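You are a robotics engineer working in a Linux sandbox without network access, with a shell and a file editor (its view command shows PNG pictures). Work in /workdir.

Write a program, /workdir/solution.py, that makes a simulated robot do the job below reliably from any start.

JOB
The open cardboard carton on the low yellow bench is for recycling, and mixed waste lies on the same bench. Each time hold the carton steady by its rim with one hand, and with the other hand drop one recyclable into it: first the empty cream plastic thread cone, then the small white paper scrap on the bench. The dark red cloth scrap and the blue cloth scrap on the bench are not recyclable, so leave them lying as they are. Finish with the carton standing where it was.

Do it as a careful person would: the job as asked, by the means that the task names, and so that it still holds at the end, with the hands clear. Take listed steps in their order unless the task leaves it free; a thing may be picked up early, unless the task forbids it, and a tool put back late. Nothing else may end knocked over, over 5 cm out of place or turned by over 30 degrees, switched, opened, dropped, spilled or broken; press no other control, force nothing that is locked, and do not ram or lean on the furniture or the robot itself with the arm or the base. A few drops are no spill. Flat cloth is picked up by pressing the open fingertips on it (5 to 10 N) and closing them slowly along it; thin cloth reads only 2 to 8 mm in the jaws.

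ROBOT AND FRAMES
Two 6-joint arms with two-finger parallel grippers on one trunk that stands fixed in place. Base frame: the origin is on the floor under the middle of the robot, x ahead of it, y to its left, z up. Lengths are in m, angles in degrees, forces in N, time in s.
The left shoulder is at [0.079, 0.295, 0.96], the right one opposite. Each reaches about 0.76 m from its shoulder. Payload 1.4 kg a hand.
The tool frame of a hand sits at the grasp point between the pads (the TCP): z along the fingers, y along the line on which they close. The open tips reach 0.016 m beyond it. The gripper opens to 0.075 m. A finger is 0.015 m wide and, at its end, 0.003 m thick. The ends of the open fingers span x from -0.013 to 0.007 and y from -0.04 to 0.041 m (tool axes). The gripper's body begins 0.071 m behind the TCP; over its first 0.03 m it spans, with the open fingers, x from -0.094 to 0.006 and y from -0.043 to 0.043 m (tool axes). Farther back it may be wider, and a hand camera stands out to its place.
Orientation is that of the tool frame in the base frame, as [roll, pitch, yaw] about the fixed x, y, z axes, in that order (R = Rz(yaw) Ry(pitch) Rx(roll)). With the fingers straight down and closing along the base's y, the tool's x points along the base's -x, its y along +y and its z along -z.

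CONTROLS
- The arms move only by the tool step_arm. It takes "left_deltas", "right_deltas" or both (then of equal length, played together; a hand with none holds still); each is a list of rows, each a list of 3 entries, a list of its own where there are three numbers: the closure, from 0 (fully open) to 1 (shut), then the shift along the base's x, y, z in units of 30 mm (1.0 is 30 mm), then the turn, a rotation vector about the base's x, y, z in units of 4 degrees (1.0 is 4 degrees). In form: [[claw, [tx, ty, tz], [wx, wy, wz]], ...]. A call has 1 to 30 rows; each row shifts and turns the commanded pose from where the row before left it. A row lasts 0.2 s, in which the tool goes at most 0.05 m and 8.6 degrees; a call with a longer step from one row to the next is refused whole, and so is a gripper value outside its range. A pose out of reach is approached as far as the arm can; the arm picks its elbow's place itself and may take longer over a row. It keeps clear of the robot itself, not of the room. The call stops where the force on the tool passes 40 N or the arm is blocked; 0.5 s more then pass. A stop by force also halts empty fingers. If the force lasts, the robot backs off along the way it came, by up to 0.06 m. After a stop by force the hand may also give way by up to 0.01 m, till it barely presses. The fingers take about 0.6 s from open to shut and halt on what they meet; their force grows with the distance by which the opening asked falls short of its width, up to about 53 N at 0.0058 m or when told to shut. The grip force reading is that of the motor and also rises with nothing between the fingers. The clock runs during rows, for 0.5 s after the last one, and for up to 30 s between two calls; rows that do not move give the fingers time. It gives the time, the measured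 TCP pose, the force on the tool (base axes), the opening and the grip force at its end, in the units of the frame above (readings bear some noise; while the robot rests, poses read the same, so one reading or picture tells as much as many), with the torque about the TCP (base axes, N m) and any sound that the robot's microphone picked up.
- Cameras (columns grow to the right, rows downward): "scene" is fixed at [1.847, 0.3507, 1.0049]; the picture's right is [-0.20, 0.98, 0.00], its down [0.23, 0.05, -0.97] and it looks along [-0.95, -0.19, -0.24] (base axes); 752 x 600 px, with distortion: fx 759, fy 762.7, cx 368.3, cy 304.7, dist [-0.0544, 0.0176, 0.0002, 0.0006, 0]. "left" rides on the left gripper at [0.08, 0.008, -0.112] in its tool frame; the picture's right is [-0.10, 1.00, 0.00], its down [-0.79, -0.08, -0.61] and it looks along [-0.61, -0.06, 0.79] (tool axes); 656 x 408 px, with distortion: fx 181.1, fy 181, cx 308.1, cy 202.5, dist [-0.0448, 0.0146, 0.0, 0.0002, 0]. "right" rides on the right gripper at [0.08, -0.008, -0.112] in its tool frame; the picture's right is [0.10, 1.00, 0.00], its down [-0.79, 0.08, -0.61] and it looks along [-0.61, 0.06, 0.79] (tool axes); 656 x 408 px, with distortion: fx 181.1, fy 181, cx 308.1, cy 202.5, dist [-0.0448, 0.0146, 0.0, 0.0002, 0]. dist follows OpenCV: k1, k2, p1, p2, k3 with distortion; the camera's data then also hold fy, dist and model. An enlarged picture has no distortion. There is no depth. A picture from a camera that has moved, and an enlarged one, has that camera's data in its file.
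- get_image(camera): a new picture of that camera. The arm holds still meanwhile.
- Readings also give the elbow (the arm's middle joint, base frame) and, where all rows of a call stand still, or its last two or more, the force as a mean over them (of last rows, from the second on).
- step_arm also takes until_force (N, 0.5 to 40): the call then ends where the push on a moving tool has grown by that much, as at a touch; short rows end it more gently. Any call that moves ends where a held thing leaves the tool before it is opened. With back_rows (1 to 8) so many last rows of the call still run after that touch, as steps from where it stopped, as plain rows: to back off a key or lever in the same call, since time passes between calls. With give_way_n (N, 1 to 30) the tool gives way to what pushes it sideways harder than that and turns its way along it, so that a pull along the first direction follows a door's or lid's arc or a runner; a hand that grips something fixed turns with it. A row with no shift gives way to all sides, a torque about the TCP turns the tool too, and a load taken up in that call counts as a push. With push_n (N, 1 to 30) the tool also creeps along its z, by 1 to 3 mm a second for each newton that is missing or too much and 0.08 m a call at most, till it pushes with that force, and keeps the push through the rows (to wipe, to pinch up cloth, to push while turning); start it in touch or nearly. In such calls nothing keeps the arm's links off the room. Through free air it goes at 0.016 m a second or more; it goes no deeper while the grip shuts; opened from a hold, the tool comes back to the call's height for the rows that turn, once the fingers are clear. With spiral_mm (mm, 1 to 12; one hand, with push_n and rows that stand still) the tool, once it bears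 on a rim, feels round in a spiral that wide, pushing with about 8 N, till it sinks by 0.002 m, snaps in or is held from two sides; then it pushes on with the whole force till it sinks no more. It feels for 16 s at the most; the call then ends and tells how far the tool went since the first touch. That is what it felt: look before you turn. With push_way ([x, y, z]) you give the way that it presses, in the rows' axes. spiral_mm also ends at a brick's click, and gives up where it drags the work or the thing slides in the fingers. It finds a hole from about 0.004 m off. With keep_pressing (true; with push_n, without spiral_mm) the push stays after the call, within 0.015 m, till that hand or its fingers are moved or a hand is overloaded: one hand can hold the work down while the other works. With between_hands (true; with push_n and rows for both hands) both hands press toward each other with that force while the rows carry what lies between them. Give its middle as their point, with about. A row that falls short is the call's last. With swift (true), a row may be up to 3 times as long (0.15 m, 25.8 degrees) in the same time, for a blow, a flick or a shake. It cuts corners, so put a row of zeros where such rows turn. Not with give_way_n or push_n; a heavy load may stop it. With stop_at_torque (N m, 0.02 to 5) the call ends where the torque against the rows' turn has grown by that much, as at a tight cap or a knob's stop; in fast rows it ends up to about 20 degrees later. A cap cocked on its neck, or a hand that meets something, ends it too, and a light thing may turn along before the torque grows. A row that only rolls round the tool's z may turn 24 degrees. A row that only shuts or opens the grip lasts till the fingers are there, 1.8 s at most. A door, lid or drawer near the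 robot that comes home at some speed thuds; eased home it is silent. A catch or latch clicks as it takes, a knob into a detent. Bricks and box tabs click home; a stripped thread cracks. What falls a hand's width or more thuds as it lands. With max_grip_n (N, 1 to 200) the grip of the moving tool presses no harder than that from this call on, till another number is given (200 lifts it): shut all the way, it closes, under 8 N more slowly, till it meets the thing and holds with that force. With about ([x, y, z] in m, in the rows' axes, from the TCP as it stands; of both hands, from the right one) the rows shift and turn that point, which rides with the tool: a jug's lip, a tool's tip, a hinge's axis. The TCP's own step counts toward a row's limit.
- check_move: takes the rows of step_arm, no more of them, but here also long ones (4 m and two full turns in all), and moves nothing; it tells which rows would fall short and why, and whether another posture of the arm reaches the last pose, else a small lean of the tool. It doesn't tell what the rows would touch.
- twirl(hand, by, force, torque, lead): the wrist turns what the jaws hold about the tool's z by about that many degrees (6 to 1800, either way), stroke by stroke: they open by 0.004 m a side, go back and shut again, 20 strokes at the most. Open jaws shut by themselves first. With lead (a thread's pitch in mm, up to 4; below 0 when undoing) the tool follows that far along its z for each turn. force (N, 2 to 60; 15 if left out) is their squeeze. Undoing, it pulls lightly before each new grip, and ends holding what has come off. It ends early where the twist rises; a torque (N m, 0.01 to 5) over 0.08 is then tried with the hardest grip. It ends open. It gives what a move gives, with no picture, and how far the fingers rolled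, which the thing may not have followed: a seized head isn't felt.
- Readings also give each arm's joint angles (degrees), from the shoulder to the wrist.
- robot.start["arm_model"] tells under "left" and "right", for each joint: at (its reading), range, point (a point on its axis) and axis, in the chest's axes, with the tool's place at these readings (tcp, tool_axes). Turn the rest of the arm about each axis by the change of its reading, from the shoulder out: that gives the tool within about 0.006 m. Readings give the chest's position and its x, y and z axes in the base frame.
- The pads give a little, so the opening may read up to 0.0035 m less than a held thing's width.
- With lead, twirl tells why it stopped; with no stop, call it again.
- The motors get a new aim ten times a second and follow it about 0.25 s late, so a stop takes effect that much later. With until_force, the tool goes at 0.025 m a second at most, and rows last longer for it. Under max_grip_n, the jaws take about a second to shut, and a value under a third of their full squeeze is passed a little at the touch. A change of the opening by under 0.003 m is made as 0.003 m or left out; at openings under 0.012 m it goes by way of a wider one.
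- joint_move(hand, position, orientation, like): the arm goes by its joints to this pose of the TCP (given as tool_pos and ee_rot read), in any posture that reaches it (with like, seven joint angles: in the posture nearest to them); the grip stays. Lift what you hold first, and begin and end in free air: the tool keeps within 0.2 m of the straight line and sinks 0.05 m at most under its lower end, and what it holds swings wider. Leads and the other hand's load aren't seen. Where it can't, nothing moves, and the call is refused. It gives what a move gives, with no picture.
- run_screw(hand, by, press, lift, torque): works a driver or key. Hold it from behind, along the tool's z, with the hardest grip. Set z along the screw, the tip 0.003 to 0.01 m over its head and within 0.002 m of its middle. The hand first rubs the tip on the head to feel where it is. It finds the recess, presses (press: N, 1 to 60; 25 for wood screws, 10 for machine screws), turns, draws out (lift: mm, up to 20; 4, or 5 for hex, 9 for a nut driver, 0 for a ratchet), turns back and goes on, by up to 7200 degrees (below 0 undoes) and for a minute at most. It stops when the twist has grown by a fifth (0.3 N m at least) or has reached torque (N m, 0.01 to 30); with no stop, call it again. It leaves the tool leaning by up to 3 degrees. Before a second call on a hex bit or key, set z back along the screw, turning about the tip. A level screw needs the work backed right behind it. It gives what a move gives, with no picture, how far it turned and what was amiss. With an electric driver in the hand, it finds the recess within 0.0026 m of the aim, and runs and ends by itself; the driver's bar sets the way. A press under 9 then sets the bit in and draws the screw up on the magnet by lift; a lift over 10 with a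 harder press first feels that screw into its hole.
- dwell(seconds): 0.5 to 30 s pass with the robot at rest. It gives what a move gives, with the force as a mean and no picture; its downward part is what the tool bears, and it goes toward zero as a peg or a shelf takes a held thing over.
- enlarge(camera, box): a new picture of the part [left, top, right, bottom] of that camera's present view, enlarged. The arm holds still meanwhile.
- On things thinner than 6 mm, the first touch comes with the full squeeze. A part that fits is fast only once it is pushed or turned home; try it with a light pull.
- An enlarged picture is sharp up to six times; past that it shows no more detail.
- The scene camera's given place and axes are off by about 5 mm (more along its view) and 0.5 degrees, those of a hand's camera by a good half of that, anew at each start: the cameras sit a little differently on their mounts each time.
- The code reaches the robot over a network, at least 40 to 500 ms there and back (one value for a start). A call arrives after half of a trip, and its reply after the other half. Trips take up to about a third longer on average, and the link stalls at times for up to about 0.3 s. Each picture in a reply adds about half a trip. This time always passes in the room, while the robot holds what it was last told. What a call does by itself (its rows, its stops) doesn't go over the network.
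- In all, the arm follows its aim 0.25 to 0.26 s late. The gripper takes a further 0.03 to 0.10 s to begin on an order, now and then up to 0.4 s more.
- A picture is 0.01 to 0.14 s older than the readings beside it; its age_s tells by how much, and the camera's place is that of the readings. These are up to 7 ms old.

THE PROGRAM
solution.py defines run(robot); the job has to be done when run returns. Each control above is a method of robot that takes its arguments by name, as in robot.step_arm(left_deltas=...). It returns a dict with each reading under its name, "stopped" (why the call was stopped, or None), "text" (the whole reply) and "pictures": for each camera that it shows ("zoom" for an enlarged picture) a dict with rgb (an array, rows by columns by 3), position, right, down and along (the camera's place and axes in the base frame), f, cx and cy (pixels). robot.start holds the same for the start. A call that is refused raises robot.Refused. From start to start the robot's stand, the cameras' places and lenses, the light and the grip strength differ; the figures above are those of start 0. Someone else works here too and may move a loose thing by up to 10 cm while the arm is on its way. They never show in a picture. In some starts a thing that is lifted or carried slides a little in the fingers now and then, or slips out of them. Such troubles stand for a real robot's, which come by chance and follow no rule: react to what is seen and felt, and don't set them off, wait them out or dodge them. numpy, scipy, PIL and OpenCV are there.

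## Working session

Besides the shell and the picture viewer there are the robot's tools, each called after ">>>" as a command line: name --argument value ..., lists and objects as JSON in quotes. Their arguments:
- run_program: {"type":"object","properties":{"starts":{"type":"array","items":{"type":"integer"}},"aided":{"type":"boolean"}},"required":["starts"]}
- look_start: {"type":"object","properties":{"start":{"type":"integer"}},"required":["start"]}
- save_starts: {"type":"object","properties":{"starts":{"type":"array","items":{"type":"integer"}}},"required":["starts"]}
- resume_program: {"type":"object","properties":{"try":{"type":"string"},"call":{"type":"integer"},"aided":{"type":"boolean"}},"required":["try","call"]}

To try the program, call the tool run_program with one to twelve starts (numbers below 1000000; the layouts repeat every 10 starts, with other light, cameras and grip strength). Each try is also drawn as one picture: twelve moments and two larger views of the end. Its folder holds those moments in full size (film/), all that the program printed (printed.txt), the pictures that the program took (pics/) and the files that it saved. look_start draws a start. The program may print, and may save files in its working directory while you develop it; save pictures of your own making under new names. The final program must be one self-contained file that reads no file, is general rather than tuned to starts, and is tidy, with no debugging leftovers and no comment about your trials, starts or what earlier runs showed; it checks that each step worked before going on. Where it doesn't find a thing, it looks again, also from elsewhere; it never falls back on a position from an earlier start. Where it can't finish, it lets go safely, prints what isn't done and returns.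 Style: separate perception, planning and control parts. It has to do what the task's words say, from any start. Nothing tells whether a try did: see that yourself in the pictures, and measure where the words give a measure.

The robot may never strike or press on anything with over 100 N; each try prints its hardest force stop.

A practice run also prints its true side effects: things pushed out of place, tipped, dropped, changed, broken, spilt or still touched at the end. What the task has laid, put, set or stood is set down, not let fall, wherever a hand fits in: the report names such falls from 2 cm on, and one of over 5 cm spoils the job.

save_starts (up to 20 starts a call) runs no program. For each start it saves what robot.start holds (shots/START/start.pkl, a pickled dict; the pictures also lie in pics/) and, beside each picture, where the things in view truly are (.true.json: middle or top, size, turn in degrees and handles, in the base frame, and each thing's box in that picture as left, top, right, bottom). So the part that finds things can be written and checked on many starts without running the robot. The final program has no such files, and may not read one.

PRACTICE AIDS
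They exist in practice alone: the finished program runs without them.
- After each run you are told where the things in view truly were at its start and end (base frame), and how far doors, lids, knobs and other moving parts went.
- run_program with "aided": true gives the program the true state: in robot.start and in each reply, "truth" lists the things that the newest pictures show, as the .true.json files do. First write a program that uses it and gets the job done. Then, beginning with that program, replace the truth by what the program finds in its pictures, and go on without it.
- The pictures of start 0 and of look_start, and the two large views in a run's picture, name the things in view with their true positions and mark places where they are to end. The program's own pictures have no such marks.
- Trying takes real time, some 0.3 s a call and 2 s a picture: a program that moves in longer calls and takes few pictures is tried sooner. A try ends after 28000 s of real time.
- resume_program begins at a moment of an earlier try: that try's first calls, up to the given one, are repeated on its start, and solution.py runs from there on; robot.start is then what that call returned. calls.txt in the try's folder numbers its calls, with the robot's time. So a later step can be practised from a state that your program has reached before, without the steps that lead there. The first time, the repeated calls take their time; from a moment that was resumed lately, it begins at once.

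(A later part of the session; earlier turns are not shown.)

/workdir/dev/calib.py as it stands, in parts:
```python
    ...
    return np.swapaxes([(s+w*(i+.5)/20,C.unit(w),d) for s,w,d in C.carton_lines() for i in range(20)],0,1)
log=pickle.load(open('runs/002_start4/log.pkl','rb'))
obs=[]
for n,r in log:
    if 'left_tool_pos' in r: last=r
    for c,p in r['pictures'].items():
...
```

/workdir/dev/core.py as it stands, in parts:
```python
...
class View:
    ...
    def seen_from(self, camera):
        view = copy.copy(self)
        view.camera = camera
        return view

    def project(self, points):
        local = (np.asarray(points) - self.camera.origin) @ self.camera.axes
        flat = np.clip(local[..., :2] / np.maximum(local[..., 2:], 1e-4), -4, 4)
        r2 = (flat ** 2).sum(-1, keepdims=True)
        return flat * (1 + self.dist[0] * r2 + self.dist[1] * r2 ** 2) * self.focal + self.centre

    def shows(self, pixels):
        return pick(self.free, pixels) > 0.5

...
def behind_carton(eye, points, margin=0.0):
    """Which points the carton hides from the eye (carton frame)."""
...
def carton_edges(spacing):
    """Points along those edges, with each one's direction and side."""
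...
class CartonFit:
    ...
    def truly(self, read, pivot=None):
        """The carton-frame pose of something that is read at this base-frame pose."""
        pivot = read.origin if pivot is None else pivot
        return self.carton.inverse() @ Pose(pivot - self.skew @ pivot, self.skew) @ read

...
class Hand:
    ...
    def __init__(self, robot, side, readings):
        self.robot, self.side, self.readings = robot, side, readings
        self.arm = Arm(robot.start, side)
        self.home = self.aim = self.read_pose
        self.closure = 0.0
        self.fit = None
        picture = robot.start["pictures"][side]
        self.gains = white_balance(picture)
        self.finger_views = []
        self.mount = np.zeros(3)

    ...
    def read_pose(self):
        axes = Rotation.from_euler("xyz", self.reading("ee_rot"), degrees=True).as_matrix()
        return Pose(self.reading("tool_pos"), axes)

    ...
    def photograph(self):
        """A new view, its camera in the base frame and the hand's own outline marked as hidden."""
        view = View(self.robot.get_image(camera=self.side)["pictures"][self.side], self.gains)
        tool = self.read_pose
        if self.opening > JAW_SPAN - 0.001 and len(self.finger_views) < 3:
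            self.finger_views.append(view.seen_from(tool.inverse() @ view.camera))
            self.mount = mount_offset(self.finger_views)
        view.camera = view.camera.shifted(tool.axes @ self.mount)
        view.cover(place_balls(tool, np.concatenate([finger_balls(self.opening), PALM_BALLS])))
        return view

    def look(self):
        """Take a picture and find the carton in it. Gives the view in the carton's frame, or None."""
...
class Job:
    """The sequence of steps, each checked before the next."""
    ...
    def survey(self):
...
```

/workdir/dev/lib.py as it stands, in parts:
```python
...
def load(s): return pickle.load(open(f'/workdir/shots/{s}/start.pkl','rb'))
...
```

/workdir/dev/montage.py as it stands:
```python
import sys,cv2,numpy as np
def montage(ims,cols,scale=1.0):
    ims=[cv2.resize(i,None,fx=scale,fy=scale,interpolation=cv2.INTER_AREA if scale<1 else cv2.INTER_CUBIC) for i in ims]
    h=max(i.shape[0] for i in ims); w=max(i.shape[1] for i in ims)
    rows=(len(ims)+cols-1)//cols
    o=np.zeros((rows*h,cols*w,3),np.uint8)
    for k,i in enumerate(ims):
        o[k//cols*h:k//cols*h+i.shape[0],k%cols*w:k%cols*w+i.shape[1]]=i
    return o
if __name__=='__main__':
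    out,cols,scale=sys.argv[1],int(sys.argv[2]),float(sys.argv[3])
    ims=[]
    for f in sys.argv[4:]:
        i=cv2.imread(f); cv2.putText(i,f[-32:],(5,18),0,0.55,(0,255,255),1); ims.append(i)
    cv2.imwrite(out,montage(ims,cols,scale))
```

```bash
cd /workdir; grep -v truth runs/004_start4/trace.txt | cut -c1-190 | sed 's/, /,/g; s/  */ /g'; grep truth runs/004_start4/trace.txt | sed "s/, /,/g; s/('pap.*//" | tail -9 | uniq -f1
```

```text
search_carton [ 0.552 0.051 0.398 6.728 -0.212 -0.083 -0.002] q0.97 (1.4s)
search_carton [ 0.54 0.069 0.405 5.554 -0.187 -2.93 0.832] q0.89 (1.1s)
look #1 left [0.5397,0.0686,0.4049] [ 5.6 -0.2 -2.9 0.8] q0.89 at [-148 184 411] h-5 t3 l-0.5 (1.2s)
search_carton [ 0.54 0.074 0.402 6.613 -1.293 3.131 -0.166] q0.94 (1.0s)
look #2 right [0.5399,0.0739,0.4021] [ 6.6 -1.3 3.1 -0.2] q0.94 at [-171 -135 424] h-7 t-3 l-0.7 (1.1s)
find_bench [-0.007 -0.031 0. ] [ 0.995 -0.105] (0.1s)
choose look at the bench: [ -50 -160 320] h-7 t-0 l0.0 open 0.075 gap [0.117] (0.0s)
route [[-50,-160,320]] gap 0.117 (0.1s)
 #3 t6.3 r n7 c0.00 d[ 123 -11 -104] p[0.5103,-0.0883,0.727] F[-7.7,-3.0,2.1] w0.075 g0.0 
look #4 right [0.5451,0.0725,0.4031] [ 6.7 -0.5 3.8 0.4] q0.95 at [ -53 -156 324] h-7 t-0 l1.1 (0.2s)
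find_thing #4 thread cone bench [ -84. -187.1 0. ] z[0. 0. 1.] (0.1s)
find_cloths [array([-0.129, 0.262])] (0.0s)
choose hold the rim: [-81 66 198] h-0 t25 l0.0 open 0.055 gap [0.023] (0.0s)
route [[-81,66,248]] gap 0.051 (0.1s)
 #5 t9.2 l n9 c0.00 d[ 77 -113 -163] p[0.4498,0.127,0.6552] F[-4.0,4.0,3.5] w0.075 g0.0 
look #6 left [0.5396,0.0686,0.4017] [ 6.7 -1.4 -3.1 1.7] q0.87 at [-82 69 254] h-1 t25 l-1.2 (0.2s)
 #7 t10.7 l n2 c0.27 d[0 0 0] p[0.4503,0.1271,0.6544] F[-4.1,1.4,2.6] w0.055 g0.1 {'left_mean force': [-3.2,1.8,2.53],'right_mean force': [-7.0,-2.99,1.33]}
 #8 t12.3 l n5 c0.27 d[ 0 0 -53] p[0.4508,0.1264,0.6014] F[-2.2,0.1,2.4] w0.055 g0.0 
 #9 t13.1 l n1 c0.27 d[ 0 -1 -2] p[0.4523,0.1247,0.6008] F[-2.7,0.7,3.3] w0.055 g0.1 
look #10 left [0.5397,0.0706,0.3964] [ 6.7 -0.7 -2.2 2.4] q0.89 at [-81 64 204] h1 t24 l0.5 (0.1s)
 #11 t14.1 l n1 c0.27 d[ 0 4 -4] p[0.4554,0.1248,0.5984] F[0.1,0.1,1.1] w0.055 g0.0 
 #12 t14.8 l n1 c0.27 d[-3 2 -3] p[0.4528,0.1267,0.5957] F[-0.4,-0.6,2.7] w0.055 g0.1 
 #13 t15.7 l n1 c0.27 d[-1 0 -1] p[0.4514,0.1274,0.5939] F[-2.5,0.5,4.3] w0.055 g0.1 
 #14 t20.4 l n2 c1.00 d[0 0 0] {'max_grip_n': 6} p[0.4502,0.1271,0.5929] F[-0.8,-0.4,3.2] w0.003 g8.3 {'left_mean force': [-0.4,0.26,2.01],'right_mean force': [-7.13,-2.66,1.17]}
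 #15 t21.5 dwell [(0.003,8.5),(0.075,0.1)] 
look #16 left [0.5402,0.075,0.3938] [ 6.7 -0.2 -2.2 2.3] q0.86 at [-83 62 199] h-0 t26 l0.4 (0.0s)
choose take the thread cone: [ -85 -188 88] h26 t50 l0.0 open 0.06 gap [0.011] (0.2s)
 #17 t23.0 r n2 c0.20 d[0 0 0] p[0.5106,-0.088,0.7278] F[-5.5,-2.9,1.4] w0.06 g0.0 {'left_mean force': [0.07,-0.02,2.03],'right_mean force': [-5.64,-2.37,1.22]}
route [[-109,-199,151]] gap 0.030 (0.2s)
 #18 t25.8 r n10 c0.20 d[ -49 -47 -168] p[0.4606,-0.1369,0.557] F[-0.4,1.9,5.3] w0.06 g0.1 
look #19 right [0.5365,0.0752,0.4089] [ 6.6 -1. 4.2 1.6] q0.83 at [-100 -202 148] h27 t49 l-0.5 (0.0s)
find_thing #19 thread cone bench [ -80.1 -186.4 0. ] z[0. 0. 1.] (0.1s)
 #20 t27.8 r n6 c0.20 d[ 18 18 -57] p[0.4821,-0.1183,0.5026] F[-1.1,-0.6,4.5] w0.06 g0.0 
 #21 t28.6 r n1 c0.20 d[-4 -1 -4] p[0.4759,-0.1204,0.4953] F[-0.3,-1.6,2.8] w0.06 g0.1 
 #22 t29.4 r n1 c0.20 d[1 0 2] p[0.4761,-0.1203,0.4955] F[0.5,-0.3,-0.5] w0.06 g0.1 
look #23 right [0.5361,0.0813,0.4103] [ 6.6 -0.6 3.8 1.8] q0.81 at [ -83 -193 85] h26 t51 l0.1 (0.0s)
find_thing #23 thread cone bench [ -39.3 -164. 28. ] z[-0.86 -0.5 -0.1 ] (2.9s)
 #24 t34.8 r n2 c1.00 d[0 0 0] {'max_grip_n': 12.0} p[0.4762,-0.1203,0.4954] F[-0.1,0.2,0.8] w0.0382 g13.2 {'left_mean force': [-0.07,-0.25,1.66],'right_mean force': [-0.03,-0.6,1
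 #25 t35.9 dwell [(0.003,8.2),(0.037,12.3)] 
look #26 right [0.5366,0.0824,0.4117] [ 6.6 -0.2 3.6 1.7] q0.83 at [ -83 -195 84] h26 t51 l0.4 (0.0s)
 #27 t37.2 r n3 c1.00 d[ 1 0 26] p[0.4713,-0.1228,0.5144] F[1.4,0.5,-5.7] w0.037 g12.5 
look #28 right [0.5363,0.0813,0.4131] [6.6 0.1 3.9 1.8] q0.80 at [ -88 -195 101] h26 t50 l0.9 (0.0s)
choose let go over the carton: [ 60 -15 250] h53 t63 l0.0 open 0.037 gap [0.015] (0.4s)
route [[-116,-207,101],[-116,-207,350],[72,-43,350],[60,-15,321]] gap 0.028 (0.3s)
 #29 t43.9 r n26 c1.00 d[121 194 214] p[0.5962,0.0718,0.734] F[-8.0,-5.2,4.1] w0.037 g12.5 
look #30 right [0.5415,0.0838,0.4171] [ 6.6 -0.8 3.6 2.5] q0.71 at [ 53 -18 317] h54 t62 l-0.7 (0.0s)
 #31 t45.8 r n6 c1.00 d[ 5 3 -67] p[0.6036,0.0766,0.6716] F[-10.0,-5.6,5.7] w0.037 g12.1 
 #33 t47.1 r n2 c0.21 d[0 0 0] p[0.6041,0.0771,0.6717] F[-3.1,-1.9,2.2] w0.0591 g0.1 {'left_mean force': [-0.35,0.15,1.53],'right_mean force': [-2.83,-1.77,2.58],'heard': 'thud'
 #34 t48.7 dwell [(0.003,8.0),(0.0591,0.1)] 
 #35 t50.0 r n3 c0.21 d[ 0 0 71] p[0.6041,0.075,0.7325] F[6.5,3.1,-4.1] w0.0591 g0.0 
look #36 right [0.5438,0.0835,0.4178] [ 6.6 -1.1 3.7 2.7] q0.99 at [ 59 -15 315] h54 t63 l-0.4 (0.0s)
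find_thing #36 thread cone inside None (0.0s)
choose look at the bench: [ -80 -170 360] h-7 t-0 l0.0 open 0.075 gap [0.086] (0.0s)
route [[71,-43,315],[71,-43,360],[-80,-170,360],[-80,-170,360]] gap 0.035 (0.1s)
 #37 t54.8 r n19 c0.21 d[-119 -170 40] p[0.4864,-0.093,0.7813] F[6.5,3.6,-0.3] w0.0591 g0.1 
 #38 t55.9 r n2 c0.00 d[0 0 0] p[0.4854,-0.0935,0.7811] F[-3.0,-0.4,1.1] w0.075 g0.0 {'left_mean force': [0.21,0.03,1.58],'right_mean force': [-3.59,-1.2,0.49]}
 #39 t57.1 l n2 c0.27 d[0 0 0] p[0.4502,0.1274,0.5927] F[-1.1,1.0,2.1] w0.0548 g0.0 {'left_mean force': [-0.64,0.23,1.63],'right_mean force': [-2.98,-0.71,0.48]}
 #40 t58.3 l n3 c0.27 d[ 5 3 52] p[0.4519,0.1304,0.6367] F[3.2,-2.7,-4.0] w0.0548 g0.0 
 #41 t59.5 l n2 c0.00 d[0 0 0] p[0.4485,0.1323,0.6355] F[1.9,-1.1,-3.3] w0.0748 g0.1 {'left_mean force': [2.15,-1.32,-3.11],'right_mean force': [-2.9,-0.76,0.67]}
choose look at the bench: [ 0 20 270] h-7 t10 l0.0 open 0.075 gap [0.057] (0.0s)
route [[0,20,270]] gap 0.045 (0.2s)
 #42 t61.3 l n4 c0.00 d[ 86 -36 22] p[0.5447,0.0887,0.6726] F[-0.8,-0.1,2.5] w0.0748 g0.1 
search_carton None (0.8s)
look #43 left LOST (1.0s)
  #16 truth [('cart',[0.521,0.03,0.501],-85.0,0),('cone',[0.48,-0.13,0.457],-90.0,0),
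  #26 truth [('cart',[0.521,0.03,0.501],-85.0,0),('cone',[0.482,-0.133,0.458],-89.0,0),
  #28 truth [('cart',[0.521,0.03,0.501],-85.0,0),('cone',[0.475,-0.135,0.476],-89.0,1),
  #30 truth [('cart',[0.521,0.03,0.501],-85.0,0),('cone',[0.605,0.064,0.691],-62.0,10),
  #32 truth [('cart',[0.521,0.03,0.501],-85.0,0),('cone',[0.613,0.069,0.629],-62.0,11),
  #36 truth [('cart',[0.521,0.03,0.501],-85.0,0),('cone',[0.63,0.104,0.462],-72.0,0),
  #43 truth [('cart',[0.521,0.03,0.501],-85.0,0),('cone',[0.63,0.104,0.461],-72.0,0),
```

View /workdir/runs/004_start4/film.png

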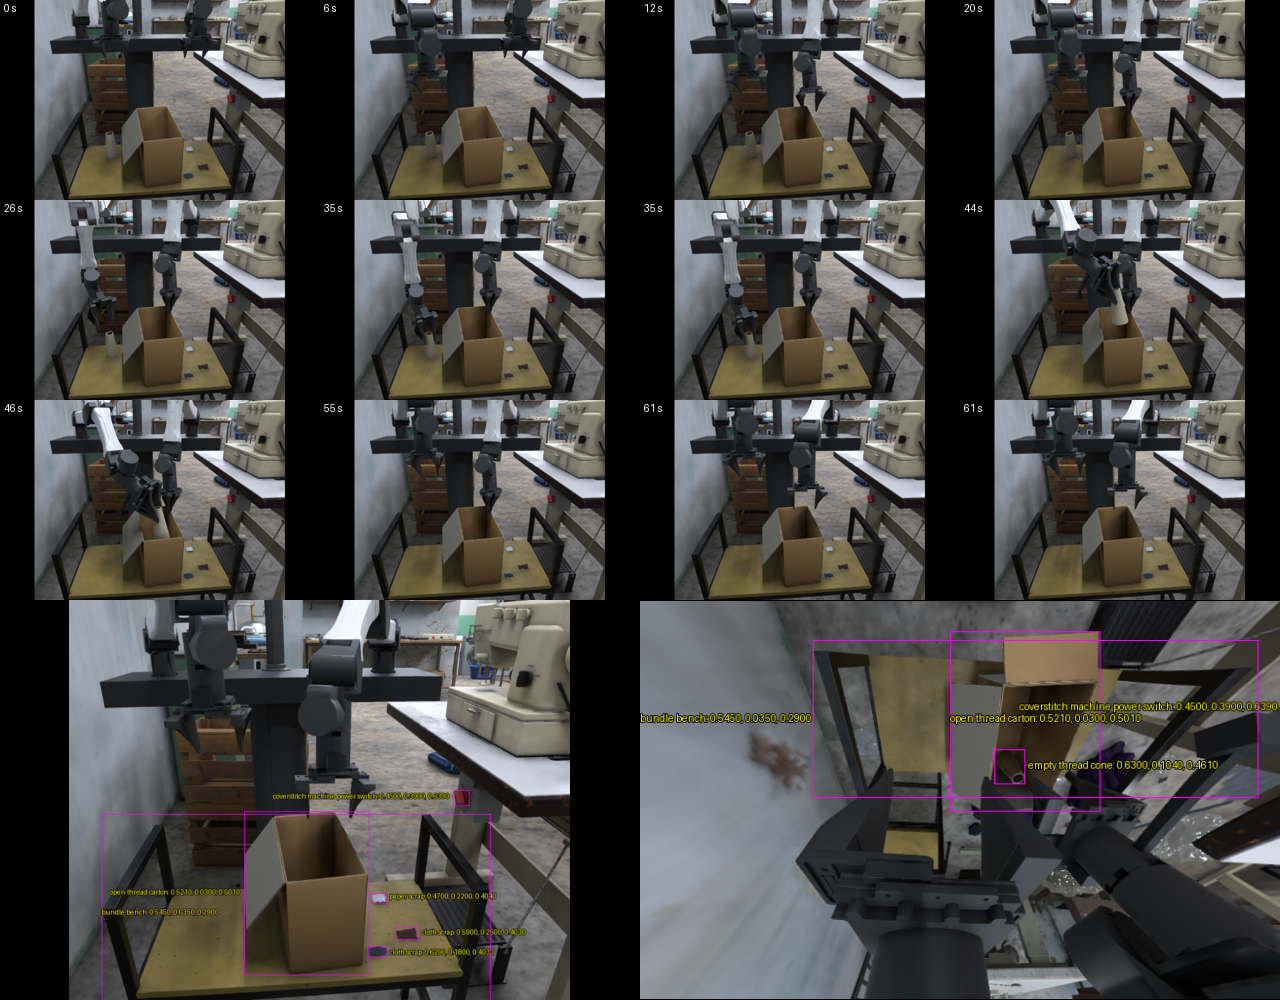

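```bash
cd /workdir; cat > dev/replay.py <<'E'
"""replay(run) yields (call number, hand, view or None, reply, job) for each hand picture of a logged run."""
import sys; sys.path.insert(0,'/workdir/dev')
import core as C, numpy as np, pickle, cv2, glob
from montage import montage
np.set_printoptions(precision=3,suppress=True,linewidth=190)
class Fake:
    def __init__(s,d): s.start=d; s.now=d
    def get_image(s,camera): return s.now
def replay(run):
    log=pickle.load(open(glob.glob(f'/workdir/runs/{int(run):03d}_*')[0]+'/log.pkl','rb'))
    r=Fake(log[0][2]);j=C.Job(r);j.survey()
    for n,(name,k,rep) in enumerate(log):
        if 'left_tool_pos' in rep: j.hands[0].readings.update(rep)
        if name=='get_image' and k['camera']!='scene' and n>2:
            h=j.hands[k['camera']=='right'];r.now=rep
            yield n,h,(j.look(h) if hasattr(j,'look') else h.look()),rep,j
def overlay(h,v,rep):
    im=np.ascontiguousarray(rep['pictures'][h.side]['rgb'][...,::-1])
    if v is None:
        v=h.photograph();v=v.seen_from(h.fit.truly(v.camera,h.read_pose.origin))
    P=C.carton_edges(.007)[0];P=P[~C.behind_carton(v.camera.origin,P)];q=v.project(P)
    for x in q[v.shows(q)]: im[int(round(x[1]))%408,int(round(x[0]))%656]=(255,0,255)
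    return im
if __name__=='__main__':
    ims=[]
    for a in sys.argv[1:]:
        run,ns=a.split(':');ns=list(map(int,ns.split(',')))
        for n,h,v,rep,j in replay(run):
            if n in ns:
                im=overlay(h,v,rep)[:300,60:560].copy();cv2.putText(im,f'{run}#{n} {"LOST" if v is None else round(h.fit.quality,2)}',(5,292),0,.5,(0,255,255));ims.append(im)
            if n>=max(ns): break
    cv2.imwrite('/workdir/view/a.png',montage(ims,min(3,len(ims))))
E
python3 dev/replay.py 4:16,19,23,30,36,43
python3 - <<'E'
import sys; sys.path.insert(0,'dev')
import core as C, numpy as np
from replay import *
from lib import load
j=C.Job(Fake(load(11)))
o=C.search_carton
def r(*a):
    f=o(*a);print(f);return f
C.search_carton=r
for h in j.hands: h.look()
try: j.survey()
except Exception as e: print(e)
E
```

```text
CartonFit(state=array([ 0.549,  0.073,  0.403,  7.827,  1.467,  1.156, -0.428]), quality=np.float64(0.8225806451612904))
None
CartonFit(state=array([ 0.548,  0.072,  0.403,  6.05 ,  0.308, -0.476,  0.024]), quality=np.float64(0.9786223277909739))
None
'NoneType' object has no attribute 'state'
```

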